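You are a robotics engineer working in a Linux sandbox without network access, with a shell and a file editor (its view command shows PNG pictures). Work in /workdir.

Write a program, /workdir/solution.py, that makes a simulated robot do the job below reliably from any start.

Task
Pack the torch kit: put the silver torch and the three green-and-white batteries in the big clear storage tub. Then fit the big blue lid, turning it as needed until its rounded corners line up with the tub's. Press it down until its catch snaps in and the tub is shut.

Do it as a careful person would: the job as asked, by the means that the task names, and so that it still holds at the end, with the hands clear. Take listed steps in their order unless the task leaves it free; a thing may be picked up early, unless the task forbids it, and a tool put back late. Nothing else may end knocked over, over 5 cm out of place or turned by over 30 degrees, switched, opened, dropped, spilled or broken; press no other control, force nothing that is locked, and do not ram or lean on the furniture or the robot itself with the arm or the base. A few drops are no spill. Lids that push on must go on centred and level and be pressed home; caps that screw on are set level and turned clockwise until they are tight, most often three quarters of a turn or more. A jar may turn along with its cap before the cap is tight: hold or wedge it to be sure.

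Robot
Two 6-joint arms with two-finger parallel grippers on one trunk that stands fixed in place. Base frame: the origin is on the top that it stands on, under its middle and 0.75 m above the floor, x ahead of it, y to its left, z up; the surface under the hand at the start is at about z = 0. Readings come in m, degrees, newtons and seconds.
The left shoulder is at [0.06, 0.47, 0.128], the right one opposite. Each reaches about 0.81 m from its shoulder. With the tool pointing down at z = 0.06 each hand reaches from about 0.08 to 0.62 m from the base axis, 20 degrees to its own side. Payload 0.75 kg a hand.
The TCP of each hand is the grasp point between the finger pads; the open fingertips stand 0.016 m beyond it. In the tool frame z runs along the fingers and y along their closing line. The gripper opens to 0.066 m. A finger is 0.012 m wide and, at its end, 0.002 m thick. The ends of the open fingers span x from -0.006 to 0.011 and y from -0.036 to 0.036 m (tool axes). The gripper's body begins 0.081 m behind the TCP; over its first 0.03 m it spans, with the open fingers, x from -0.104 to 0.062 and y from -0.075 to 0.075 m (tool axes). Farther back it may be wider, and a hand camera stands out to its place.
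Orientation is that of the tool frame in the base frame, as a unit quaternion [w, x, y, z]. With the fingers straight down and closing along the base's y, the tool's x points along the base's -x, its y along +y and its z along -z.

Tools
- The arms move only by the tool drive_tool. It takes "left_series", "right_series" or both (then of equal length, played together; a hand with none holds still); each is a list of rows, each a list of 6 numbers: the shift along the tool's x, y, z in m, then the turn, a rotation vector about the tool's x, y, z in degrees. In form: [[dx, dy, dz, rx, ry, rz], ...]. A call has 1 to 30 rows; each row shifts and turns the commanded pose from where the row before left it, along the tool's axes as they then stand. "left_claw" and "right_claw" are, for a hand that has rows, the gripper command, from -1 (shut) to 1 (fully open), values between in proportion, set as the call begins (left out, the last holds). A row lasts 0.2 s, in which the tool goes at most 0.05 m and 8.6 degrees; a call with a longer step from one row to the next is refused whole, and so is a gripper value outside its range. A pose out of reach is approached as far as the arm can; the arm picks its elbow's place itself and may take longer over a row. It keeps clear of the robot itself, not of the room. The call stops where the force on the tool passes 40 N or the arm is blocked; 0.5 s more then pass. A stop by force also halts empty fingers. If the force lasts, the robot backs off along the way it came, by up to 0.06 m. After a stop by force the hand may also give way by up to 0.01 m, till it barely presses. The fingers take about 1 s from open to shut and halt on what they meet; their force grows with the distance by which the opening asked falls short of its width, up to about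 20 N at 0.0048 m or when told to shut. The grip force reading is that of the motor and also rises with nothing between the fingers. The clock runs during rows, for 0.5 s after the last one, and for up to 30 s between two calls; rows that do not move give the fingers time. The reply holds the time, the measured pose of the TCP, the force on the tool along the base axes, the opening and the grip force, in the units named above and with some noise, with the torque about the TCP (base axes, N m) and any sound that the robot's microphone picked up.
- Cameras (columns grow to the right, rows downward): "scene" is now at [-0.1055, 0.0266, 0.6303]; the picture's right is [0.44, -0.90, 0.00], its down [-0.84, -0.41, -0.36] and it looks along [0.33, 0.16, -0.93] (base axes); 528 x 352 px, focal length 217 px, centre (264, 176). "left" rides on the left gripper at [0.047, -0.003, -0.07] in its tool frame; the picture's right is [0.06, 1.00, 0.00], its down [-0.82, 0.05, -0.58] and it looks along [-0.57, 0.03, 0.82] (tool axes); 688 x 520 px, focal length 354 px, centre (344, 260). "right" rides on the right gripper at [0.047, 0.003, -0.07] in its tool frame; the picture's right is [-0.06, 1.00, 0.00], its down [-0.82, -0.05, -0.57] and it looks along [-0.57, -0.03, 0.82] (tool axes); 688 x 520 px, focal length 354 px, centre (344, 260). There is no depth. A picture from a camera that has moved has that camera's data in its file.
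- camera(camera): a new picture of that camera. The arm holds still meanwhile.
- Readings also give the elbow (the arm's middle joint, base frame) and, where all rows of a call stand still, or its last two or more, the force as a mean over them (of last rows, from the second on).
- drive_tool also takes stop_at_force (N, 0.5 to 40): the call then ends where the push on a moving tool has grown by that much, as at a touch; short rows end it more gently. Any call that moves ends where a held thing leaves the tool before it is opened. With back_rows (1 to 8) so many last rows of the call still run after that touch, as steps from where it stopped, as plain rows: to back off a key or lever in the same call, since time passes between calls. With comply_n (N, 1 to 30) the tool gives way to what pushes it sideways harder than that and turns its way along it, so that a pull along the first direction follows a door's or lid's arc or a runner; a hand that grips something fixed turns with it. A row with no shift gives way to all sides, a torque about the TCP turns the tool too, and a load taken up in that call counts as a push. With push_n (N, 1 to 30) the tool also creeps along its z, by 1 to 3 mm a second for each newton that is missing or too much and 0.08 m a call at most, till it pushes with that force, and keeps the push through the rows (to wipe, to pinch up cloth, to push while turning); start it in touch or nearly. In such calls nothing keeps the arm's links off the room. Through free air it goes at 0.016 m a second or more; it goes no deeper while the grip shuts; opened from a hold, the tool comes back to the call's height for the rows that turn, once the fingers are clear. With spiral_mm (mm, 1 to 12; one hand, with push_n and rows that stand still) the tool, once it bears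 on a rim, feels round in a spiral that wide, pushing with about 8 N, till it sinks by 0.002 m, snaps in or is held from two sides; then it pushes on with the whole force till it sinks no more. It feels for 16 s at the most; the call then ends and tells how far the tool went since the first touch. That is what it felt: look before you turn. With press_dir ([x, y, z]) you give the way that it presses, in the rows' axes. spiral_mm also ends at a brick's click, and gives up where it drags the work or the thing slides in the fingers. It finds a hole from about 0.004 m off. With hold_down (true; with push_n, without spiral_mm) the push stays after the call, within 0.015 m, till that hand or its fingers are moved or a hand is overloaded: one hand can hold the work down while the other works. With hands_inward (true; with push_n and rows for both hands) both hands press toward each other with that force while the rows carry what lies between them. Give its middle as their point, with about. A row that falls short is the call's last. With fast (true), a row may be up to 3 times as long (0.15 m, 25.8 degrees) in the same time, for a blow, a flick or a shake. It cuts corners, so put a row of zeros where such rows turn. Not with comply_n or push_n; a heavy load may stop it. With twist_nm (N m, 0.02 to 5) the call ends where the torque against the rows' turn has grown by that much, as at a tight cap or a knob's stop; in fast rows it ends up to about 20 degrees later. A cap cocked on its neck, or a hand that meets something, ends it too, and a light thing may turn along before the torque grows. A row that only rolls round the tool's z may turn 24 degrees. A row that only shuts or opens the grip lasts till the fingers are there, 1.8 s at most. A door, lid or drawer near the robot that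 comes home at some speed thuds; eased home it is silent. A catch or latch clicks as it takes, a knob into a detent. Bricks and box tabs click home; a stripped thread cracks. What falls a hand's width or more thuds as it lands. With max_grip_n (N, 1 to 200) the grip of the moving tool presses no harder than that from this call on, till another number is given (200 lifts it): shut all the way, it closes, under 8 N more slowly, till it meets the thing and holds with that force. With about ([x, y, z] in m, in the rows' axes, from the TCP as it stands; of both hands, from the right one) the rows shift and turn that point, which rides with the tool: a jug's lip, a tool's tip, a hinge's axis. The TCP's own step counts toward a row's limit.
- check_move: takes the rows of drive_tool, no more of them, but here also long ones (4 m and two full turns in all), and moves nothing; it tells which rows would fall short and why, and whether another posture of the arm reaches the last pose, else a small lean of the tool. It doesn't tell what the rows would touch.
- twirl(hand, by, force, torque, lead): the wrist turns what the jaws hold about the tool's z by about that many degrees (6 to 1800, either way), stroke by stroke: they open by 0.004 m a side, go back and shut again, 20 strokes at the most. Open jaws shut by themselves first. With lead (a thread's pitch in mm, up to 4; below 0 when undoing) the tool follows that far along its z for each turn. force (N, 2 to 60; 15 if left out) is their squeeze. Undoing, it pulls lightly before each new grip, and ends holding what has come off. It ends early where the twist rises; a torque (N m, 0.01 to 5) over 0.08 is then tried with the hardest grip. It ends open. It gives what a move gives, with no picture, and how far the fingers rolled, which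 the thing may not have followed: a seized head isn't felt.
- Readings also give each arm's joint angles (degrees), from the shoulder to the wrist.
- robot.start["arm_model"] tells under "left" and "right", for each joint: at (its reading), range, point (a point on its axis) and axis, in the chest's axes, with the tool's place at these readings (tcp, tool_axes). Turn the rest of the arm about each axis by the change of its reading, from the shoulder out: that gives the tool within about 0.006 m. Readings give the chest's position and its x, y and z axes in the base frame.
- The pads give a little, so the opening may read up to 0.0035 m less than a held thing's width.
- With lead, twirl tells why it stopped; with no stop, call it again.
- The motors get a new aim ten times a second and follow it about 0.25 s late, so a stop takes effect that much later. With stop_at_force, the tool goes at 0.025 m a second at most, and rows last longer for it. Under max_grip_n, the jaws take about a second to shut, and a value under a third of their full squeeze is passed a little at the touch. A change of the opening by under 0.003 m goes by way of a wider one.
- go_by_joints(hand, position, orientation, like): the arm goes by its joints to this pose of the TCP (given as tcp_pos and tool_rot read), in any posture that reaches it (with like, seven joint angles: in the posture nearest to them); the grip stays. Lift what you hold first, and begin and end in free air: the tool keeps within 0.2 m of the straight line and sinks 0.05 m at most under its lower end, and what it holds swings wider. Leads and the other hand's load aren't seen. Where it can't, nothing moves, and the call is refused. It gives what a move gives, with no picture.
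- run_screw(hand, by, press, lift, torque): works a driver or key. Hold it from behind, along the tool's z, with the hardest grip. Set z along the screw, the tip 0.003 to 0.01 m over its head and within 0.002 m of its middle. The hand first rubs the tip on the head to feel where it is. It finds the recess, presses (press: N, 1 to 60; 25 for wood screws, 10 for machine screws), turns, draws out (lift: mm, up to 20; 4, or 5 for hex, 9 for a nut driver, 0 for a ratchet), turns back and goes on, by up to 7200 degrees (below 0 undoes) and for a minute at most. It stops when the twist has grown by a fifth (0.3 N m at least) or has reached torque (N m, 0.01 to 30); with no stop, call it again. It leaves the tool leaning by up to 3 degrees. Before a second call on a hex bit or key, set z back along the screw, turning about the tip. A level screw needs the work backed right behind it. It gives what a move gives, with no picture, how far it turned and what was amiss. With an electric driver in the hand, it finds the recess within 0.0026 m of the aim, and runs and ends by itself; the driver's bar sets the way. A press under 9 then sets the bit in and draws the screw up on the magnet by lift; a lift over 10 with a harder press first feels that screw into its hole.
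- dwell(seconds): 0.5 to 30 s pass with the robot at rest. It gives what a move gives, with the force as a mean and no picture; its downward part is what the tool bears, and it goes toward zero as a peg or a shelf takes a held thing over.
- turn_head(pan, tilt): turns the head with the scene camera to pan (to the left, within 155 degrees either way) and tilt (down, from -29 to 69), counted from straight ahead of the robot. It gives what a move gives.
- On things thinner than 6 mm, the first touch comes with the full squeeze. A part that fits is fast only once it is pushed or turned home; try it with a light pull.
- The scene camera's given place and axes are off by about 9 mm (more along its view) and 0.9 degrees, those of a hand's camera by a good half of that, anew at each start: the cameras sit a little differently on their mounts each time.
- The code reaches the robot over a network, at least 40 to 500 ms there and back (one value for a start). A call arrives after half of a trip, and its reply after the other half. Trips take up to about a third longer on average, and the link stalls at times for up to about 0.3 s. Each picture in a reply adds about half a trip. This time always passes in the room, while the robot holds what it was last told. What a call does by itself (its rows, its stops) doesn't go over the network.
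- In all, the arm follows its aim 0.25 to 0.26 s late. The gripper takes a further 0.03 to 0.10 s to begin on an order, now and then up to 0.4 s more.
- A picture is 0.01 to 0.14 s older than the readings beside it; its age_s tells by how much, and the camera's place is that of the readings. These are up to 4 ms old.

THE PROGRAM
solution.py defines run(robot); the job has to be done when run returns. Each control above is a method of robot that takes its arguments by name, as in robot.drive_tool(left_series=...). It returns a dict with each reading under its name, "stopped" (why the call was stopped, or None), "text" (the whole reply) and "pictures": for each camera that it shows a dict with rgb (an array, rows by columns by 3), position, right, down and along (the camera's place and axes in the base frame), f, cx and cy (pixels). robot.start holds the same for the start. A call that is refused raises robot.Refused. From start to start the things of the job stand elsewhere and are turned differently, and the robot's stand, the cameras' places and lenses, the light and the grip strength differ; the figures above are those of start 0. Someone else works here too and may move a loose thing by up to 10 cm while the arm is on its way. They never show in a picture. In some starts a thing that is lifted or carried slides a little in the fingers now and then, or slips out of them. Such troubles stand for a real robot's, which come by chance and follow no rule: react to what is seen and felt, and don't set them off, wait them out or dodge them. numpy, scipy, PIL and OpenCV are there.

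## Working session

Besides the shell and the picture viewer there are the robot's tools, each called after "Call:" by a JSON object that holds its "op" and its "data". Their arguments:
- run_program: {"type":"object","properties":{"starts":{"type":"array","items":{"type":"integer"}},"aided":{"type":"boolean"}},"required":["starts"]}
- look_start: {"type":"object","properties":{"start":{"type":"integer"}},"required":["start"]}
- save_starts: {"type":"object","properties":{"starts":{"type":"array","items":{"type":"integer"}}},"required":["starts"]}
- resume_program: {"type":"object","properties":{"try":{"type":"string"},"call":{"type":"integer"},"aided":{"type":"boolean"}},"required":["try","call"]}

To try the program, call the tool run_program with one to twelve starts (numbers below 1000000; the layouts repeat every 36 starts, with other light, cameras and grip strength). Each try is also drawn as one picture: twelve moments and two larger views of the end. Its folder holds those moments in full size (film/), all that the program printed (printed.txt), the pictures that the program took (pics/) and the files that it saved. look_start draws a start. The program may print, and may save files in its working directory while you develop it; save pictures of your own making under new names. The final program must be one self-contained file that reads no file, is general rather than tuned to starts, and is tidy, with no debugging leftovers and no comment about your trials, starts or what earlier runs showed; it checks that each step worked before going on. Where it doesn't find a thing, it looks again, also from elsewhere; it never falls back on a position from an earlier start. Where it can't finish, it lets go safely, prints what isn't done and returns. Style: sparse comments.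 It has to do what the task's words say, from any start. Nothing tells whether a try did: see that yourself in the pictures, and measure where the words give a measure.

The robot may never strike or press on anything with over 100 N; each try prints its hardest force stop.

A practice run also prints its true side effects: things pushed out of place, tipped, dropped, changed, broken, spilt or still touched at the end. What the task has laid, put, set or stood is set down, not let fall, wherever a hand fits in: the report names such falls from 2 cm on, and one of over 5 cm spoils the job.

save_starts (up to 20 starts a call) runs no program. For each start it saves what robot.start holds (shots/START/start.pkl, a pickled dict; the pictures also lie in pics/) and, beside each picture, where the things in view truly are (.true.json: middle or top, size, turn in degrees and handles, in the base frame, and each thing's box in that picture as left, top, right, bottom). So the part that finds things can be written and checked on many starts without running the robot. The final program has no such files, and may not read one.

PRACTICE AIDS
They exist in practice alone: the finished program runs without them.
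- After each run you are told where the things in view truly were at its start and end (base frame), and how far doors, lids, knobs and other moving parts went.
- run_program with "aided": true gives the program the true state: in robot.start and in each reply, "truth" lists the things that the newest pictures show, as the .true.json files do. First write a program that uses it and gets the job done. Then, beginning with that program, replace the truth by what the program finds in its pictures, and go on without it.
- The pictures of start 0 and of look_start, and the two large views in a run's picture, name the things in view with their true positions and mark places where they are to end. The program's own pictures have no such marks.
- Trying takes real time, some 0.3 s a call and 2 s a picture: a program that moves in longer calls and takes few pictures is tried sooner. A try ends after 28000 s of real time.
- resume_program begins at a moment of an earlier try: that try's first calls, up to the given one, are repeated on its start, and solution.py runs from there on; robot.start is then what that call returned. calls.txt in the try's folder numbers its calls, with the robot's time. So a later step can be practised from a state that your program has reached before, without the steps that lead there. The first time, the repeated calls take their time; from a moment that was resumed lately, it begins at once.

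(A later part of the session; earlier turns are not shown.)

```bash
cd /workdir; cp /tmp/src_041/e_plan.py /tmp/e41.py; cat src/f_job.py | sed -n 1,400p
```

```text
# ---------------------------------------------------------------- the job

KIT = Counter({TORCH: 1, BATTERY: 3})
CRAMPED = 0.14


class Survey:
    """Finds the things and keeps track of them."""

    def __init__(self, robot):
        self.link, self.room, self.rng = Link(robot), Room(), np.random.default_rng(1)
        self.arms = self.room.arms = [Arm(name, self.link, self.room, self.rng) for name in ("left", "right")]
        self.head, self.facing = Eye("scene", robot.start), None
        self.sightings, self.landmarks, self.rejected = [], {}, []

    def overview(self, y):
        pan = round(np.degrees(np.arctan2(y, 0.55)) / 5) * 5
        if self.facing is None or abs(pan - self.facing) > 5:
            self.link.call("turn_head", pan=float(pan), tilt=62.0)
            self.facing = pan
        return self.link.picture(self.head)

    def use(self, arm):
        for other in self.arms:
            if other is not arm:
                other.rest()
        return arm

    def closest(self, point):
        return min(self.arms, key=lambda arm: arm.radius(point))

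    def other(self, arm):
        return self.arms[arm is self.arms[0]]

    def tour(self, by_hand=True):
        """Pictures of the table with the middle and reach of what each covers: by the head, then by the hands."""
        self.use(None)
        for y in (0.3, -0.25, 0.0):
            yield self.overview(y), np.array([0.17, y, 0]), np.array([0.25, 0.36, 0])
        for y, x in product((0.3, 0.45, 0.15, 0.58, 0.0, -0.2, -0.4), (0.3, 0.14, 0.0)) if by_hand else ():
            target = np.array([min(x, self.room.wall - 0.1), y, 0])
            with attempt("A view was left out"):
                yield self.use(self.closest(target)).view(target, (0.25, 0.36), (0, 40)), target, 0.16

    def find(self, kind):
        """The tub or the lid, anywhere on the table."""
        for picture, middle, reach in self.tour():
            for rough in search(picture, kind, middle - reach, middle + reach)[:1]:
                thing = fit(rough, [picture], 0.02, rad(5), upright=True)
                if thing.score > 60:
                    return thing
        raise Trouble(f"the {kind.name} was not found")

    def map_table(self):
        pictures = [self.overview(y) for y in (-0.25, 0.3)]
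        self.room.wall = wall_in(pictures) or self.room.wall
        self.room.clutter = [spheres for picture in pictures for spheres in clutter_in(picture, self.room.wall)]

    def get_bearings(self):
        """Keeps high over the unknown table until the arms are calibrated and the things are found."""
        room = self.room
        room.wall, room.level = max((arm.spheres() @ [1, 0, 0, 1]).max() for arm in self.arms), 0.23
        room.tub = self.find(TUB)
        self.map_table()
        room.level = TUB_TOP
        self.learn(self.overview(room.tub.p[1]))
        for arm in self.arms:
            self.calibrate(self.use(arm))
        self.use(None)
        self.check_tub([self.overview(room.tub.p[1])])
        room.lid = self.find(LID)
        self.map_table()
        room.level = 0.0

    def calibrate(self, arm):
        """Views the tub from many postures, to learn where a hand and its camera truly are."""
        postures, weights = [], np.array([1.5, 2.5, 1.5, 1, 1, 0.8])
        for slant in np.minimum(np.arange(20, 150, 8), 52):
            q, clear = arm.viewpoints(self.room.tub.p + 0.05 * UP, (0.27, 0.42), (0, slant), [self.room.tub])
            if not len(q):
                continue
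            novelty = cdist(q * weights, postures * weights).min(1).clip(0, 1.6) if postures else 0
            postures.append(q[np.argmax(novelty - 1.5 * norm((q - arm.q) * JOINT_SCALE) + ramp(clear, 0, 0.06))])
            with attempt("A view was left out"):
                arm.go(postures[-1])
                if self.learn(arm.look()) >= 7:
                    arm.margin = 0.02
                    return
        raise Trouble(f"the views of the {arm.name} camera do not agree")

    def learn(self, picture):
        """Adds a view of the tub to the calibration. Tells how many views of that camera agree with it."""
        seen = sight_tub(picture, self.room.tub, self.rng)
        if picture.eye is not self.head and norm(seen.p - self.room.tub.p) > 0.006:
            overview = self.overview(self.room.tub.p[1])
            if self.check_tub([overview], 0.006):
                self.learn(overview)
        self.sightings.append(Sighting(picture, seen, self.room.tub))
        calibrate(self.sightings)
        own = [each for each in self.sightings if each.picture.eye is picture.eye]
        for each in own:
            each.seen = max(each.seen, fit(each.landmark, [each.picture], 0.02, rad(5)), key=lambda seen: seen.score)
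        calibrate(self.sightings)
        return sum(each.sound and norm(each.seen.p - each.landmark.p) < 0.004 for each in own)

    def check_tub(self, pictures, least=0.0, covered=False):
        """Brings the tub and its contents up to date if it has moved by more than a little; tells by how much."""
        old, new = self.room.tub, sight(self.room.tub, pictures)
        if new.score < 60:
            if covered:
                return 0.0
            raise Trouble("the tub is not seen where it was")
        twist = yaw_of(old.r.T @ new.r)
        moved = norm(new.p - old.p) + 0.08 * abs(twist)
        if moved <= least:
            return 0.0
        for thing in self.packed():
            thing.p, thing.r = new.p + turn("z", twist) @ (thing.p - old.p), turn("z", twist) @ thing.r
        self.room.tub = Thing(TUB, new.p * [1, 1, 0], turn("z", yaw_of(old.r) + twist), new.score)
        return moved

    def tub_has_gone(self):
        return self.check_tub([self.overview(self.room.tub.p[1])], 0.012, covered=True)

    def in_tub(self, thing):
        return girth(*((thing.p - self.room.tub.p) @ self.room.tub.r)[:2]) < 0.097

    def on_table(self, thing):
        return thing.p[0] < self.room.wall - 0.025 and abs(thing.p[1]) < UNSURVEYED and not self.in_tub(thing)

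    def packed(self, kind=None):
        return [thing for thing in self.room.things if self.in_tub(thing) and kind in (None, thing.kind)]

    def missing(self):
        return KIT - Counter(thing.kind for thing in self.packed())

    def loose(self):
        return [thing for thing in self.room.things if not self.in_tub(thing) and thing.kind in self.missing()]

    def strays(self, picture, middle, reach):
        """The torches and batteries that a picture shows on the table and that are not known yet."""
        known = [(thing, 0.8 * thing.kind.half_length) for thing in self.room.things]
        known += [(thing, 0.02) for thing in self.rejected if picture.eye is self.head]
        return [thing for kind in KIT for thing in spot(picture, kind, middle, reach) if self.on_table(thing)
                and all(norm(thing.p - other.p) > apart for other, apart in known if other.kind is kind)]

    def unfound(self):
        return self.missing() - Counter(thing.kind for thing in self.loose())

    def find_kit(self, by_hand):
        for view in self.tour(by_hand):
            for thing in sorted(self.strays(*view), key=lambda thing: -thing.score):
                if thing.kind in self.unfound():
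                    self.room.adopt(thing)
            if not self.unfound():
                return

    def examine(self, thing, picture):
        """Updates a thing from a close picture, or forgets it. Views that differ a little refine the calibration."""
        others = [other for other in self.room.things if other is not thing and other.kind is thing.kind]
        found = [seen for seen in spot(picture, thing.kind, thing.p, 0.12) if self.on_table(seen)
                 and all(norm(seen.p - other.p) > min(0.02, norm(seen.p - thing.p)) for other in others)]
        if not found:
            self.room.forget(thing)
            self.rejected.append(thing)
            raise Trouble(f"no {thing.kind.name} where one was expected")
        seen = max(found, key=lambda seen: seen.score - 3 * norm(seen.p - thing.p))
        same = thing in self.landmarks and norm(seen.p - thing.p) < 0.028 \
            and abs(wrap(yaw_of(seen.r) - yaw_of(thing.r), np.pi)) < rad(12)
        if not same:
            self.landmarks[thing] = lying(seen)
        # A flat view tells little about the distance.
        ray = (seen.p - picture.position) / norm(seen.p - picture.position)
        across = np.cross(ray, UP) / norm(ray[:2])
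        upward, trust = np.cross(across, ray), ramp(-ray[2], 0.5, 0.8)
        seen.information = np.pad(np.outer(across, across) + trust ** 2 * np.outer(upward, upward),
                                  (0, 3)) / (0.1 * thing.kind.half_width) ** 2
        self.sightings.append(Sighting(picture, seen, self.landmarks[thing]))
        if same:
            calibrate(self.sightings)
        seen, away = self.sightings[-1].seen, np.cross(UP, across)
        ray = seen.p - picture.position
        hit = picture.position + ray * (thing.kind.height - picture.position[2]) / ray[2]
        thing.p = hit + (1 - trust) * ((self.landmarks[thing].p - hit) @ away) * away
        thing.r, thing.score = turn("z", yaw_of(seen.r)), seen.score

    def take_stock(self, picture):
        """Updates the tub's contents from a picture. Gives those laid there that it does not show.

        What was not laid there, but may have fallen in, has to show more plainly."""
        hidden = []
        for kind, count in KIT.items():
            laid = self.packed(kind)
            found = spot(picture, SEEN_IN_TUB[kind], self.room.tub.p, 0.09, TUB_FLOOR)
            for seen in [replace(seen, kind=kind) for seen in found if self.in_tub(seen)][:count]:
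                match = min(laid, key=lambda thing: norm(thing.p - seen.p), default=None)
                laid = [thing for thing in laid if thing is not match]
                if norm(match.p - seen.p) > 0.35 * kind.half_length if match else seen.score > 0.5:
                    self.room.forget(match)
                    self.room.put(seen)
            hidden += laid
        return hidden

    def look_into_tub(self):
        """Gives the things laid in the tub that none of several views shows."""
        arm, least = self.use(self.closest(self.room.tub.p)), None
        for slants in ((0, 20), (15, 30), (0, 30)):
            elsewhere = None if least is None else arm.q + self.rng.normal(0, 0.8, 6)
            picture = arm.view(self.room.tub.p, (0.3, 0.38), slants, [self.room.tub, *self.packed()], elsewhere)
            self.check_tub([picture], 0.005)
            hidden = self.take_stock(picture)
            least = hidden if least is None else min(hidden, least, key=len)
            if not hidden and not self.missing():
                break
        return least

    def locate_lid(self):
        """Finds the lid however it lies: on the table, on the tub or leaning against it."""
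        self.use(None)
        overview, guesses = self.overview(self.room.lid.p[1]), []
        for lift in (0.0, 0.05, LID_SEAT):
            guesses += search(overview, LID, np.array([0, -0.6]), np.array([0.4, 0.6]), 2, lift, 0.6)[:1]
        if not guesses:
            raise Trouble("the lid was not found")
        lid = self.room.lid = tumbled(guesses, [overview], self.rng)
        arm = self.closest(lid.p)
        arm.grip(0.01, 1)
        with self.room.expecting([[(*lid.p, 0.16)]]):
            picture = arm.view(lid.p, (0.36, 0.45), (0, 45), [lid])
        lid = tumbled([lid, *guesses], [overview, picture], self.rng)
        self.room.lid = lying(lid) if lid.p[2] < 0.012 else lid
        self.check_tub([overview, picture], 0.008, covered=True)


class Job(Survey):
    def __init__(self, robot):
        super().__init__(robot)
        self.tries, self.taken, self.low_side = Counter(), None, 0
        self.checked = self.lid_handled = self.closed = False

    # ---- handling

    def enter(self, station):
        """Goes to a station's entry. Beside the tub it stops above the rim first, to see that the tub has stayed."""
        arm, p = station.arm, station.p + station.lead
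        hover = arm.linkage.inverse(p + max(TUB_TOP + 0.04 - p[2], 0) * UP, station.r)
        above, there = arm.gaps(np.array([hover, arm.linkage.inverse(station.p, station.r)]))
        beside = there[TO_TUB] < 0.1
        for q in [hover] * bool(beside and above.min() > 0.012) + [station.entry]:
            arm.go(q)
            if beside and self.tub_has_gone():
                raise Trouble("the tub has been moved")

    def close_on(self, grip, opening):
        """Goes down until the fingertips touch, narrows the jaws, touches again and closes them."""
        station, arm = grip.station, grip.station.arm
        arm.lower(*station.above(0.02))
        arm.settle(*station.above(0.018), 0.004)
        arm.lower(*station.above(0.005), 0.003)
        for width in (min(grip.width + 0.007, OPEN), opening):
            if arm.touch(station.p, station.r) > 0.008:
                raise Trouble("the fingers came down on something")
            if grip.load.kind is BATTERY and arm.centre(station.p, station.r) > 0.008:
                raise Trouble("the fingers did not get to the battery")
            arm.grip(width)

    def take(self, grip):
        station, arm = grip.station, grip.station.arm
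        self.close_on(grip, 0.0)
        if not -0.005 < arm.width - grip.width < 0.004:
            raise Trouble(f"the fingers missed the {grip.load.kind.name}")
        arm.load = grip.load
        self.room.forget(grip.thing)
        self.taken = replace(grip, station=replace(station, p=arm.pose[0] + station.stroke, r=arm.pose[1]))
        if station.stroke.any():
            arm.slide(self.taken.station.p + 0.004 * UP, station.r, 0.004)
        arm.slide(self.taken.station.above(0.05)[0], station.r, 0.007)

    def land(self, arm, p, r, early=0.014):
        """Lowers the load until it touches, which it may do early if it hangs lower than it was taken."""
        if arm.lower(p + 0.006 * UP, r) > early:
            raise Trouble("something is in the way")
        arm.touch(p, r)
        if arm.width < EMPTY:
            raise Trouble(f"the {arm.load.kind.name} has left the fingers")

    def let_go(self, arm):
        laid = arm.held
        arm.grip(min(arm.width + (0.016 if laid.kind is LID else 0.012), OPEN), 4)
        arm.load = None
        self.room.put(laid)

    def check_hold(self, arm, picture):
        self.low_side = swung(picture, arm.load, *arm.pose)
        if self.low_side:
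            raise Trouble("the torch has swung down in the fingers")

    def swing_down(self, arm):
        """Sets the low end of a hanging torch on the table and swings the hand round it. Gives the pose to end in."""
        taken, axis = self.taken, self.taken.load.r[:, 0]
        side = self.low_side or np.sign(axis[0])
        slid = replace(taken, load=replace(taken.load, p=0.06 * side * np.sign(axis[0]) * axis))
        for span in (0.04, 0.12):
            for place in places(slid, taken.thing.p * [1, 1, 0], span, [0.17], run=0.12 * side)[:1]:
                arm.go(place.entry)
                run = place.lead * [1, 1, 0]
                height = 0.07 + arm.lower(place.p + run + 0.07 * UP, place.r, force=14)
                for along, up in ((0.55, 0.96), (0.23, 0.85), (0.0, 0.68)):
                    arm.slide(place.p + along * run + up * height * UP, place.r, 0.004)
                return place.p, place.r
        return None

    def put_back(self, arm):
        p, r, kind = self.taken.station.p, self.taken.station.r, arm.load.kind
        if kind is LID:
            arm.rise(arm.pose[0][2] + LID_CARRY - arm.held.p[2])
            arm.load = self.taken.load
            arm.carry(absolute(arm.load, p + 0.12 * UP, r))
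        else:
            arm.rise()
            if kind is BATTERY and (place := self.clearing(self.taken)):
                p, r = place.p, place.r
                arm.go(place.entry)
            elif kind is TORCH and (end := self.swing_down(arm)):
                p, r = end
            else:
                arm.go(arm.linkage.inverse(p + 0.06 * UP, r))
        arm.lower(p + 0.006 * UP, r)
        if arm.touch(p, r) > 0.05 and self.tries["put back"] < 3:
            self.tries["put back"] += 1
            raise Trouble(f"the {kind.name} has not come down")
        self.let_go(arm)
        arm.slide(arm.pose[0] + 0.04 * UP, r)

    def recover(self):
        """Empties the hands and takes them up."""
        self.link.call("dwell", seconds=1.0)
        for arm in self.arms:
            if arm.load and arm.width < EMPTY:
                fallen, arm.load = lying(arm.held), None
                if fallen.kind is LID or not self.in_tub(fallen):
                    self.room.put(fallen)
            if arm.load:
                self.put_back(arm)
            elif arm.pose[0][2] < 0.13:
                arm.grip(min(arm.width + 0.012, OPEN), 4)
            arm.rise()

    def insist(self, step, done, tries):
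        upset = False
        for _ in range(tries):
            with attempt("Setback"):
                if upset:
                    self.recover()
                upset = True
                step()
                upset = False
                if done():
                    return True
        return False

    # ---- packing

    def destination(self, grip):
        """A place in the tub, or else one on the table from which the other arm can go on."""
        room, arm, thing = self.room, grip.station.arm, grip.thing
        floor = room.tub.p + TUB_FLOOR * UP
        span, lifts = (0.014, (0.27, 0.235, 0.2, 0.17, 0.135)) if thing.kind is TORCH else (0.066, (0.145, 0.13))
        found = places(grip, floor, span, lifts)[:1]
        if not found and thing.kind is TORCH:
            found = places(grip, floor, span, lifts, ignore=self.packed())[:1]
        heir = self.closest(room.tub.p)
        if not (found and found[0].cost < 3.5) and heir is not arm and heir.radius(thing.p) > 0.58:
            between = np.array([0.17, room.tub.p[1] + 0.14 * np.sign(thing.p[1] - room.tub.p[1]), 0])
            found += [place for place in places(grip, between, 0.08, [0.07, 0.035 + thing.kind.hang], heir)
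                      if not self.in_tub(place) and heir.radius(place.p) < 0.57][:1]
        return min(found, key=lambda place: place.cost, default=None)

    def clearing(self, grip):
        """A place on the table where a hand can take a battery at any lean."""
        arm = grip.station.arm
        x, y = grid(np.arange(0.1, 0.3, 0.02), np.arange(0.2, 0.4, 0.02) * np.sign(arm.linkage.shoulder[1]))
        spots = np.column_stack([x, y, 0 * x])
        space = self.room.distances(spots + 0.05 * UP, arm, [grip.thing]).min(1)
        return next(iter(places(grip, spots[space.argmax()], 0.01, [0.07])), None)

    def plan_move(self, thing, destination):
        """The grip on a thing and the place for it that are the easiest together, if there are any."""
        options = [grip for arm in self.arms for grip in grips(arm, thing, STYLES[thing.kind])]
        best, least, tried = None, np.inf, {arm: set() for arm in self.arms}
        for grip in sorted(options, key=lambda grip: grip.station.cost):
            station, arm = grip.station, grip.station.arm
            key = grip.width, *np.round(grip.load.r[:, 0], 1)
            if least < station.cost + 1:
                break
            if len(tried[arm]) < (5 if best else 20) and key not in tried[arm] and arm.reaches(station, grip.opening):
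                tried[arm].add(key)
                place = destination(grip)
```

```bash
cd /workdir; cat src/f_job.py | sed -n 400,760p
```

```text
                place = destination(grip)
                if place and station.cost + place.cost < least:
                    best, least = (grip, place), station.cost + place.cost
        return best

    def plan_drag(self, battery):
        arm = self.closest(battery.p)
        outward = (battery.p - arm.linkage.shoulder) * [1, 1, 0] / arm.radius(battery.p)
        for veer in rad([0, -35, 35]):
            options = grips(arm, battery, STYLES[BATTERY], 0.035 * turn("z", veer) @ outward)
            for grip in sorted(options, key=lambda grip: grip.station.cost)[:10]:
                if arm.reaches(grip.station, grip.opening):
                    return grip
        return None

    def plan_shove(self, battery, helpers):
        """A grip on one end of another battery and a shove with it, if there are any."""
        arm, holds = self.closest(battery.p), {}
        for helper in helpers:
            for grip in sorted(grips(arm, helper, BY_ONE_END), key=lambda grip: grip.station.cost):
                holds.setdefault((*np.round(np.abs(grip.load.p), 3), grip.load.p[0] > 0), grip)
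        options = [(grip, shove) for grip in holds.values() if grip.load.p[2] > 0.006
                   for shove in shoves(grip, battery)[:3]]
        for grip, shove in sorted(options, key=lambda pair: pair[0].station.cost + pair[1].cost)[:12]:
            if arm.reaches(shove, grip.width) and arm.reaches(grip.station, grip.opening):
                return grip, shove
        return None

    def inspect(self, thing, station=None):
        """Looks closely at a thing: with the nearest hand, or from near a station with the hand that goes there."""
        arm = self.use(station.arm if station else self.closest(thing.p))
        arm.grip(OPEN, 1)
        distances = (0.28, 0.36) if thing.kind is TORCH else (0.14, 0.24) if station else (0.17, 0.28)
        for _ in range(2):
            picture = arm.view(thing.p, distances, (0, 40), [thing], station and station.entry)
            self.examine(thing, picture)
            if picture.covers(thing.p + np.outer([-1.1, 1.1], thing.kind.half_length * thing.r[:, 0])).all():
                break
            del self.landmarks[thing]
        return arm

    def approach(self, grip):
        """Goes to the entry of a grip and corrects it by what the hand sees from there."""
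        arm, thing = self.use(grip.station.arm), grip.thing
        arm.grip(grip.opening, 3)
        self.enter(grip.station)
        picture = arm.look()
        if thing.kind is BATTERY:
            self.examine(thing, picture)
        elif agreement(picture, thing) < 0.3:
            raise Trouble("the torch is not under the hand")
        grip, moved = grip.following(thing)
        if moved > 0.009:
            raise Trouble(f"the {thing.kind.name} is not under the hand")
        return grip

    def shove(self, battery, grip, shove):
        """Pushes a battery out with another one from where the robot lets no finger go."""
        self.inspect(grip.thing)
        self.inspect(battery, shove)
        plan = self.plan_shove(battery, [grip.thing])
        if not plan:
            raise Trouble("no way to push the battery out")
        (grip, shove), arm = plan, shove.arm
        self.take(self.approach(grip))
        arm.go(shove.entry)
        arm.lower(*shove.above(0.02))
        arm.settle(*shove.above(0.015), 0.003)
        self.land(arm, shove.p, shove.r)
        p = np.array([*shove.p[:2], arm.pose[0][2] + 0.001])
        arm.settle(p, shove.r, 0.002)
        battery.p = battery.p + 0.6 * shove.stroke
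        arm.slide(p + shove.stroke, shove.r, 0.003)
        arm.slide(p + shove.stroke + 0.7 * shove.lead, shove.r)
        self.put_back(arm)

    def drag(self, battery, grip):
        """Draws a battery out along the table with a light pinch that would not bear it."""
        self.inspect(battery, grip.station)
        grip = self.plan_drag(battery)
        if not grip:
            raise Trouble("no way to draw the battery out")
        self.close_on(self.approach(grip), grip.width - 0.002)
        arm, stroke = grip.station.arm, grip.station.stroke
        battery.p = battery.p + stroke
        arm.slide(arm.pose[0] + stroke + 0.001 * UP, arm.pose[1], 0.004)
        arm.grip(min(grip.width + 0.012, OPEN), 4)
        arm.slide(arm.pose[0] + 0.05 * UP, arm.pose[1])

    def extricate(self, battery):
        """Works on a battery that lies by an arm's base, if it is hard to take there. Tells whether it did."""
        plan, tries = self.plan_move(battery, self.destination), self.tries
        if plan and plan[0].station.cost + tries[battery, "take"] < 2.8:
            tries[battery, "take"] += 1
            return False
        helpers = [thing for thing in self.loose() if thing.kind is BATTERY and thing is not battery]
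        grip, plan = self.plan_drag(battery), self.plan_shove(battery, helpers)
        costs = {"shove": plan[1].cost if plan else np.inf, "drag": grip.station.cost + 1 if grip else np.inf,
                 "clear": 9 + 20 * tries[battery, "clear"] if helpers else np.inf, "take": 25}
        way = min(costs, key=lambda way: costs[way] + 1.5 * tries[battery, way])
        tries[battery, way] += 1
        if way == "shove":
            self.shove(battery, *plan)
        elif way == "drag":
            self.drag(battery, grip)
        elif way == "clear":
            helper = max(helpers, key=lambda thing: self.closest(thing.p).radius(thing.p))
            self.move(helper, self.inspect(helper), self.clearing)
        return way != "take"

    def move(self, thing, seen_by, destination):
        plan = self.plan_move(thing, destination)
        if plan and plan[0].station.arm is not seen_by:
            self.inspect(thing, plan[0].station)
            plan = self.plan_move(thing, destination)
        if not plan:
            raise Trouble(f"no way to move the {thing.kind.name}")
        self.take(self.approach(plan[0]))
        self.lay(*plan, destination)

    def descend(self, place):
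        """Brings the load down to just above its place. Tells whether the tub has stayed where it was meanwhile."""
        arm = place.arm
        arm.rise()
        if arm.load.kind is TORCH:
            self.check_hold(arm, arm.look())
        arm.go(place.entry)
        picture = arm.look()
        if self.check_tub([picture, self.overview(self.room.tub.p[1])], 0.005):
            return False
        if arm.load.kind is TORCH:
            self.check_hold(arm, picture)
        for height in (0.125, 0.08, 0.035):
            if height < place.lead[2] - 0.025:
                short = arm.lower(*place.above(height))
                if height > 0.05 and self.tub_has_gone():
                    return False
                if short > 0.02:
                    raise Trouble("something is in the way")
        return True

    def lay(self, grip, place, destination):
        arm = place.arm
        for _ in range(4):
            if self.descend(place):
                self.land(arm, place.p, place.r, 0.038)
                self.let_go(arm)
                return arm.slide(place.p + place.lead, place.r, 0.01)
            place = destination(grip)
            if not place:
                raise Trouble(f"no place for the {grip.thing.kind.name}")
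        raise Trouble("the tub does not stay in place")

    def cramped(self, thing):
        return thing.kind is BATTERY and self.closest(thing.p).radius(thing.p) < CRAMPED

    def rank(self, thing):
        """The torch goes first, then the batteries by an arm's base from the outermost on, then the easiest others."""
        arm = self.closest(thing.p)
        if thing.kind is TORCH or self.cramped(thing):
            return -arm.radius(thing.p) - (thing.kind is TORCH)
        return min((grip.station.cost for grip in grips(arm, thing, STYLES[BATTERY])), default=np.inf)

    def stow(self, thing):
        self.landmarks.clear()
        arm = self.inspect(thing)
        if not (self.cramped(thing) and self.extricate(thing)):
            self.move(thing, arm, self.destination)

    def pack(self):
        """One step of the packing. While a battery is cramped, the one most in the open is kept to push it with."""
        if self.unfound():
            self.find_kit(by_hand=False)
        order = sorted(self.loose(), key=self.rank)
        if order:
            kept = any(map(self.cramped, order)) and max(order, key=lambda thing: self.closest(thing.p).radius(thing.p)
                                                         * (thing.kind is BATTERY))
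            thing = min(order, key=lambda thing: self.tries[thing] // 4 + 2 * (thing is kept))
            self.tries[thing] += 1
            self.stow(thing)
        elif self.missing():
            if self.tries:
                self.look_into_tub()
            if self.missing():
                self.find_kit(by_hand=True)
        else:
            for thing in self.look_into_tub():
                if any(stray.kind is thing.kind for view in self.tour(False) for stray in self.strays(*view)):
                    self.room.forget(thing)
            self.checked = not self.missing()

    # ---- the lid

    def plan_lid(self, candidates):
        """A pinch on the lid and a way to hold it on the tub, with a free way between them."""
        options = [(grip, seat) for grip in candidates for seat in seats(grip, self.room.tub)]
        for grip, seat in sorted(options, key=lambda pair: pair[0].station.cost + pair[1].cost)[:12]:
            ends = [replace(end, p=end.p * [1, 1, 0] + LID_CARRY * UP)
                    for end in (grip.thing, absolute(grip.load, seat.p, seat.r))]
            if seat.arm.level_route(grip.load, *ends, [grip.thing]) \
                    and (seat.arm.load or seat.arm.reaches(grip.station, grip.opening)):
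                return grip, seat
        raise Trouble("no way to bring the lid onto the tub")

    def watch(self, arm, expected=()):
        """Puts a hand where its camera sees the tub from the side, clear of what will come there."""
        room = self.room
        arm.grip(0.01, 1)
        with room.expecting(expected):
            for slants in ((48, 62), (30, 50)):
                with attempt("A view was left out"):
                    return arm.view(room.tub.p + 0.08 * UP, (0.33, 0.43), slants, [room.tub, room.lid])
        raise Trouble("no view of the tub")

    def reference(self, picture):
        """The tub as the hand that looks on sees it, errors of its camera included."""
        self.check_tub([picture, self.overview(self.room.tub.p[1])], 0.005, covered=True)
        return fit(self.room.tub, [picture], 0.005, rad(1), (6, 4, 3, 2, 2))

    def make_room(self, least):
        """Draws the open tub a little away from the wall if that leaves less than a gap for the lid."""
        room = self.room
        self.use(None)
        self.check_tub([self.overview(room.tub.p[1])], 0.002)
        gap = room.wall - (ring(*LID_RINGS[0]) @ room.tub.r.T + room.tub.p)[:, 0].max()
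        stations = [each for arm in self.arms for each in hooks(arm, room.tub, 0.012 - gap)] if gap < least else []
        if stations:
            station = min(stations, key=lambda station: station.cost)
            arm = station.arm
            arm.grip(0.002, 3)
            arm.go(station.entry)
            arm.lower(station.p, station.r)
            arm.slide(station.p + station.stroke, station.r, 0.003)
            arm.slide(station.p, station.r)
            arm.slide(station.p + station.lead, station.r, 0.008)
            self.look_into_tub()

    def pinch(self, grip):
        room, arm = self.room, grip.station.arm
        arm.grip(grip.opening, 3)
        self.enter(grip.station)
        room.lid = sight(room.lid, [arm.look(), self.overview(room.lid.p[1])], room.lid.p[2] < 0.005)
        grip, moved = grip.following(room.lid)
        if room.lid.score < 50 or moved > 0.013:
            raise Trouble("the lid is not under the hand")
        self.take(grip)
        self.link.snaps = 0

    def sight_held(self, arm, pictures):
        """Brings up to date how the lid hangs in the hand."""
        lid = sight(arm.held, pictures, upright=False)
        if lid.score < 45 * len(pictures):
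            lid = tumbled([lid, arm.held], pictures, self.rng)
        if lid.score < 30:
            raise Trouble("the lid is not seen in the hand")
        arm.load = relative(lid, *arm.pose)

    def steer(self, arm, tub, height, tolerance):
        """Brings the lid to a height above the tub as the other hand sees both. Fails if the tub has moved."""
        for count in range(6):
            arm.settle(*arm.holding(over(tub, arm.held, height)), tolerance / 2)
            picture = self.other(arm).look()
            self.sight_held(arm, [picture])
            if height > 0.125 and self.check_tub([picture, self.overview(tub.p[1])], 0.009, covered=True):
                return False
            aside, askew = misfit(tub, arm.held, height)
            if aside < tolerance and askew < tolerance + 0.002:
                break
            if count > 1 and max(aside, askew) > 0.008:
                raise Trouble("the lid does not follow the hand")
        return True

    def seat(self, arm, tub):
        """Lowers the lid until its groove takes the tub's rim, aiming a little differently each time."""
        for aside in (0.0, 0.0015, 0.0015, 0.002):
            aim = replace(tub, p=tub.p + aside * heading(self.rng.uniform(0, 2 * np.pi)))
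            self.steer(arm, aim, 0.113, 0.0013)
            arm.settle(*arm.holding(over(aim, arm.held, 0.108)), 0.001)
            self.land(arm, *arm.holding(over(aim, arm.held, LID_SEAT)))
            if sight(arm.held, [self.other(arm).look()], upright=False).p[2] - tub.p[2] < LID_SEAT + 0.003:
                break
        self.let_go(arm)
        arm.slide(arm.pose[0] + 0.05 * UP, arm.pose[1], 0.008)

    def fit_lid(self):
        grip, seat = self.plan_lid([grip for arm in self.arms for grip in pinches(arm, self.room.lid)])
        arm, observer = seat.arm, self.other(seat.arm)
        arm.rest()
        tub = self.reference(self.watch(observer, [arm.spheres(q) for q in (seat.entry, grip.station.entry)]))
        self.pinch(grip)
        for _ in range(4):
            arm.slide(arm.pose[0] + (LID_CARRY - arm.held.p[2]) * UP, arm.pose[1], 0.008)
            self.sight_held(arm, [arm.look(), self.overview(arm.held.p[1])])
            arm.carry(over(self.room.tub, absolute(grip.load, seat.p, seat.r), LID_CARRY))
            if tub.score < 120:
                tub = self.reference(observer.look())
            if self.steer(arm, tub, LID_CARRY, 0.02) and self.steer(arm, tub, 0.13, 0.004):
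                self.seat(arm, tub)
                self.room.lid = sight(self.room.lid, [observer.look()], upright=False)
                return
            grip, seat = self.plan_lid([replace(grip, thing=arm.held, load=arm.load)])
            tub = self.reference(self.watch(observer, [arm.spheres(seat.entry)]))
        raise Trouble("the tub does not stay in place")

    def press_lid(self):
        room = self.room
        middle = room.lid.p + LID_PANEL * UP
        stations = [station for arm in self.arms for station in presses(arm, room.lid, room.tub, middle)]
        if not stations:
            raise Trouble("no way to press on the lid")
        station = min(stations, key=lambda station: station.cost)
        arm = self.use(station.arm)
        arm.grip(0.002, 3)
        arm.go(station.entry)
        arm.lower(*station.above(0.006))
        arm.touch(station.p, station.r)
        for force in (22, 32):
            arm.press(force)
            if self.link.snaps:
                break
        arm.slide(*station.above(0.05), 0.008)
        room.lid = sight(room.lid, [self.watch(arm)], upright=False)

    def shut(self):
        room = self.room
        if self.lid_handled:
            self.locate_lid()
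        if norm((room.lid.p - room.tub.p)[:2]) > 0.23:
            self.make_room(0.009 if self.lid_handled else 0.004)
        self.lid_handled = True
        if not self.link.snaps or misfit(room.tub, room.lid, LID_SEAT)[0] > 0.03:
            self.fit_lid()
        if misfit(room.tub, room.lid, LID_SEAT)[0] < 0.012 or self.link.snaps:
            self.press_lid()
            self.closed = self.link.snaps > 0 and misfit(room.tub, room.lid, LID_SEAT)[1] < 0.007


def run(robot):
    job = Job(robot)
    if job.insist(job.get_bearings, lambda: True, 2) and job.insist(job.pack, lambda: job.checked, 30):
        job.link.snaps = 0
        job.insist(job.shut, lambda: job.closed, 8)
    with attempt("Could not let go"):
        job.recover()
    with attempt("Could not park the arms"):
        job.use(None)
    for kind, count in (job.missing() if job.room.tub else KIT).items():
        print(f"Not done: {count} x {kind.name} not in the tub")
    print("The tub is shut." if job.closed else "Not done: the tub is not shut")
```

```bash
cd /workdir; cat src/c_room.py; cat /tmp/t5.py; cat dev/ck.py
```

```text
# ---------------------------------------------------------------- free space

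# Spheres (x, y, z, radius) in the tool frame: half of one finger when shut, the hand's body, the wrist.
FINGER = np.array([(0.004, 0.002, 0.013, 0.003), (0.006, 0.004, 0.004, 0.004), (0.008, 0.006, -0.008, 0.006),
                   (0.010, 0.008, -0.022, 0.008), (0.012, 0.010, -0.038, 0.011), (0.014, 0.013, -0.056, 0.014),
                   (0.009, 0.013, -0.074, 0.013)])
PALM = np.array([(x, y, -0.095, 0.018) for x in (-0.014, 0.01) for y in np.linspace(-0.063, 0.063, 5)]
                + [(x, y, z, r) for x, z, r in ((-0.068, -0.135, 0.021), (-0.097, -0.124, 0.025))
                   for y in (-0.008, 0.008)] + [(0.051, 0, -0.092, 0.014), (0.03, 0, -0.095, 0.012)])
WRIST = np.array([(-0.01, 0, -0.128, 0.036), (0, 0, -0.17, 0.036), (0, 0, -0.2, 0.042)])
POLE = np.array([(-0.17 * z, 0, z, 0.04) for z in np.arange(0.04, 0.7, 0.04)] + [(0, 0, 0, 0.06)])
# An arm's base, and the wider spheres that the robot keeps its hand out of.
BASE = np.array([(0.042, y, 0.055, 0.057) for y in (-0.028, 0.028)] + [(-0.09, 0, 0.03, 0.057)]
                + [(-0.021, y, 0.058, 0.058) for y in (-0.041, 0.041)] + [(0, 0, 0.125, 0.057)])
KEEP_OUT = BASE[:-1] + [0, 0, 0, 0.009]
TIP, OPEN, EMPTY, LINK, UNSURVEYED = 0.016, 0.066, 0.007, 0.035, 0.64
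# Comfortable gaps to the joint limits, the arm, its base, the table, the wall, the tub, the robot and loose things.
COMFORT = np.array([0.022, 0.022, 0.022, 0.022, 0.022, 0.016, 0.022, 0.014])
TO_WALL, TO_TUB = 4, 5
JOINT_SCALE, LEVEL_SCALE = np.array([0.35, 0.35, 0.3, 0.15, 0.18, 0.1]), np.array([1, 1, 1, 0.2])


def finger_spheres(opening):
    half = FINGER + [0, opening / 2, 0, 0]
    return np.vstack([half * [a, b, 1, 1] for a in (-1, 1) for b in (-1, 1)])


def thing_spheres(thing):
    kind = thing.kind
    if kind is LID:
        points, radii = np.vstack([ring(LID_RIM, 0.007, 48), ring(0.06, 0.007, 12)]), np.full(60, 0.008)
    else:
        u = np.linspace(-1, 1, 11 if kind is TORCH else 5) * (kind.half_length - 0.7 * kind.half_width)
        points, radii = np.outer(u, [1, 0, 0]), torch_radius(u) if kind is TORCH else np.full(5, kind.half_width)
    return np.column_stack([points @ thing.r.T + thing.p, radii])


def carried(spheres, p, r):
    """Centres of spheres that ride on each of many tool poses."""
    return p[:, None] + np.swapaxes(r @ spheres[:, :3].T, 1, 2)


def slab(across, above):
    return np.hypot(np.maximum(across, 0), np.maximum(above, 0)) + np.minimum(np.maximum(across, above), 0)


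def to_spheres(points, spheres):
    spheres = np.vstack([(0, 0, 9, 0), *spheres])
    return (cdist(points.reshape(-1, 3), spheres[:, :3]) - spheres[:, 3]).min(1).reshape(points.shape[:-1])


def to_tub(points, tub):
    local = (points - tub.p) @ tub.r
    half, z = girth(local[..., 0], local[..., 1]), local[..., 2]
    side = to_segment(np.stack([half, z], -1), np.array(TUB_RINGS[2]), np.array([0.115, 0.094]))
    return np.minimum(side - 0.001, slab(np.abs(half - 0.117) - 0.004, np.abs(z - 0.102) - 0.0065))


def to_lid(points, lid):
    local = (points - lid.p) @ lid.r
    return slab(girth(local[..., 0], local[..., 1]) - LID_RINGS[0][0], np.abs(local[..., 2] - 0.007) - 0.007)


class Room:
    """What stands where, and how far an arm would be from it."""

    def __init__(self):
        self.wall, self.level, self.tub, self.lid = np.inf, 0.0, None, None
        self.things, self.clutter, self.arms = [], [], []

    def put(self, thing):
        if thing.kind is LID:
            self.lid = thing
        else:
            self.things.append(lying(thing))

    def adopt(self, thing):
        """Adds a thing that was found on the table; parts of it may have been taken for clutter."""
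        self.things.append(thing)
        self.clutter = [part[to_spheres(part[:, :3], [thing_spheres(thing)]) > 0.006] for part in self.clutter]

    def forget(self, thing):
        self.things = [other for other in self.things if other is not thing]
        if thing is self.lid:
            self.lid = None

    @contextmanager
    def expecting(self, spheres):
        clutter, self.clutter = self.clutter, self.clutter + list(spheres)
        try:
            yield
        finally:
            self.clutter = clutter

    def distances(self, points, arm, ignore=()):
        """Distances from points to the wall, the tub, the robot and the loose things."""
        x, y, z = np.moveaxis(points, -1, 0)
        robot = to_spheres(points, [POLE] + [each.base for each in self.arms]
                           + [other.spheres() for other in self.arms if other is not arm])
        loose = to_spheres(points, self.clutter + [thing_spheres(t) for t in self.things if t not in ignore])
        loose = np.minimum(loose, slab(UNSURVEYED - np.abs(y) + np.maximum(z - 0.04, 0), z - 0.15))
        if self.lid and self.lid not in ignore:
            loose = np.minimum(loose, to_lid(points, self.lid))
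        tub = to_tub(points, self.tub) if self.tub and self.tub not in ignore else np.ones_like(x)
        return np.stack([self.wall - x, tub, robot, loose], -1)

    def gaps(self, arm, q, opening, load=None, ignore=(), on_table=False, droop=0.0):
        """The least gap to each kind of obstacle, for each of many postures. A load may droop in the fingers."""
        if len(q) > 150:
            return np.vstack([self.gaps(arm, part, opening, load, ignore, on_table, droop)
                              for part in np.array_split(q, len(q) // 100 + 1)])
        linkage = arm.linkage
        p, r = linkage.forward(q)
        low = np.vstack([finger_spheres(opening)] + ([thing_spheres(load)] if load else []))
        hand = np.vstack([low, PALM, WRIST])
        centres = np.concatenate([carried(hand, p, r), linkage.links(q)], 1)
        radii = np.pad(hand[:, 3], (0, centres.shape[1] - len(hand)), constant_values=LINK)
        elbow, wrist, _ = (part[:, None] for part in linkage.joints(q))
        body = slice(0, len(low) + len(PALM))
        own = np.minimum(to_segment(centres[:, body], linkage.shoulder, elbow),
                         to_segment(centres[:, body], elbow, wrist)) - radii[body] - LINK
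        read, bare = q - arm.eye.error[:6], np.vstack([finger_spheres(opening), PALM])
        base = to_spheres(carried(bare, *linkage.forward(read)) - linkage.shoulder * [1, 1, 0], [KEEP_OUT]) - bare[:, 3]
        if load and droop:
            hanging = thing_spheres(load)
            sunk = carried(hanging, p, r) - droop * load.kind.hang * UP
            centres, radii = np.concatenate([centres, sunk], 1), np.append(radii, hanging[:, 3])
        table = (centres[..., 2] - radii - self.level)[:, len(low) if on_table else 0:]
        others = self.distances(centres, arm, ignore) - radii[:, None]
        return np.column_stack([0.02 + 0.4 * linkage.spare(read), own.min(1), base.min(1), table.min(1), others.min(1)])


def route(start, goal, gaps, scale, margin, rng):
    """Waypoints that keep a margin; near an end that lacks it, the margin need only grow with the distance."""
    ends = np.array([start, goal])
    least = gaps(ends) - 0.002

    def free(states):
        grown = least + 0.08 * cdist(states * scale, ends * scale)[..., None]
        return (gaps(states) > np.minimum(grown.min(1), margin)).all(-1)

    def joined(a, b):
        states = np.linspace(a, b, int(norm((b - a) * scale) / 0.01) + 3)
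        return free(states[1::5]).all() and free(states).all()

    if joined(start, goal):
        return [goal]
    for count in (250, 1000):
        spread = rng.uniform(0.01, 0.13, (count, 1)) * rng.normal(size=(count, len(scale))) / scale
        nodes = start + rng.uniform(-0.1, 1.1, (count, 1)).clip(0, 1) * (goal - start) + spread
        nodes = nodes[free(nodes)]
        out, back = (nodes[np.array([joined(end, node) for node in nodes], bool)] for end in ends)
        length = (norm((out - start) * scale)[:, None] + 1.3 * cdist(out * scale, back * scale)
                  + norm((back - goal) * scale))
        pairs = np.column_stack(np.unravel_index(np.argsort(length, None), length.shape))
        direct = [(i, j) for i, j in pairs if (out[i] == back[j]).all()][:1]
        for i, j in [*pairs[:count // 5], *direct, *rng.permutation(pairs)[:count // 5]]:
            if joined(out[i], back[j]):
                return [out[i], back[j], goal]
    return None
exec(open("dev/ck.py").read().rsplit("if __name__",1)[0])
job=from_ckpt('041_start35',110); room=job.room; L=job.arms[0]
near=lambda x,y:min(room.things,key=lambda t:norm(t.p[:2]-[x,y]))
th=near(.081,.384); th.p[:2]=.081,.384; th.r=turn('z',rad(-94))
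room.forget(near(.154,.421))
for P,yaw in (((.081,.384),-94),((.084,.383),-94),((.076,.397),-80),((.06,.385),90),((.096,.374),59),((.047,.389),8),((-.001,.387),116)):
    th.p[:2]=P; th.r=turn('z',rad(yaw)); t0=time.time()
    w=job.plan_shove(th,[t for t in job.loose() if t.kind is BATTERY and t is not th])
    print(P,yaw,w and (desc(w[0].station),desc(w[1]),(w[1].p*1e3).round(),(w[1].stroke*1e3).round(),'helper',(absolute(w[0].load,w[1].p,w[1].r).p*1e3).round(),int(np.degrees(yaw_of(absolute(w[0].load,w[1].p,w[1].r).r)))),'%.0fs'%(time.time()-t0))
exec(open('dev/off.py').read().split("if __name__")[0])
import types
def from_ckpt(run,n):
    C=pickle.load(open('runs/%s/ckpt.pkl'%run,'rb')); job=Job(types.SimpleNamespace(start=dict(C['start'])))
    c=[c for c in C['ckpt'] if c['n']<=n][-1]
    mk=lambda d:d and Thing({k.name:k for k in (TUB,LID,TORCH,BATTERY)}[d[0]],*d[1:])
    for e in [job.head]+[a.eye for a in job.arms]: e.error=c['errors'][e.name]
    for a,aim in zip(job.arms,c['aims']): a.margin=0.02; setq(a,aim); a.reaches=lambda *a:True
    r=job.room; r.tub,r.lid,r.things,r.clutter,r.wall=mk(c['tub']),mk(c['lid']),[mk(t) for t in c['things']],c['clutter'],c['wall']
    return job
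def gp(x): return ' '.join('%d'%v for v in (x*1e3).round().clip(-99,99))
if __name__=='__main__':
  for a in sys.argv[1:]:
    run,n,x,y=a.split(':'); job=from_ckpt(run,int(n)); L=job.arms[0]; room=job.room; P=np.array([float(x),float(y),7])/1e3
    th=min(room.things,key=lambda t:norm(t.p-P)); th.p=P; print(a,'yaw %d'%np.degrees(yaw_of(th.r)))
    t0=time.time(); w=job.plan_shove(th,[t for t in job.loose() if t.kind is BATTERY and t is not th])
    if w:
        g,S=w; t=absolute(g.load,S.p,S.r); u=S.stroke/norm(S.stroke); sh=np.vstack([np.linspace(0,w,9) for w in (S.lead,S.stroke)])
        print('  shove',desc(g.station),desc(S),'skew %d'%np.degrees(np.arccos(min(1,abs(t.r[:,0]@th.r[:,0])))),(S.p*1e3).round(),(S.stroke*1e3).round(),gp(room.gaps(L,L.linkage.inverse(S.p+sh,S.r),g.width,g.load,[th,g.thing],True).min(0)),'%.0fs'%(time.time()-t0))
    g=job.plan_drag(th)
    if g: print('  grip',desc(g.station),g.opening,gp(room.gaps(L,L.linkage.inverse(g.station.p,g.station.r)[None],g.opening,None,[th],True)[0]))
```

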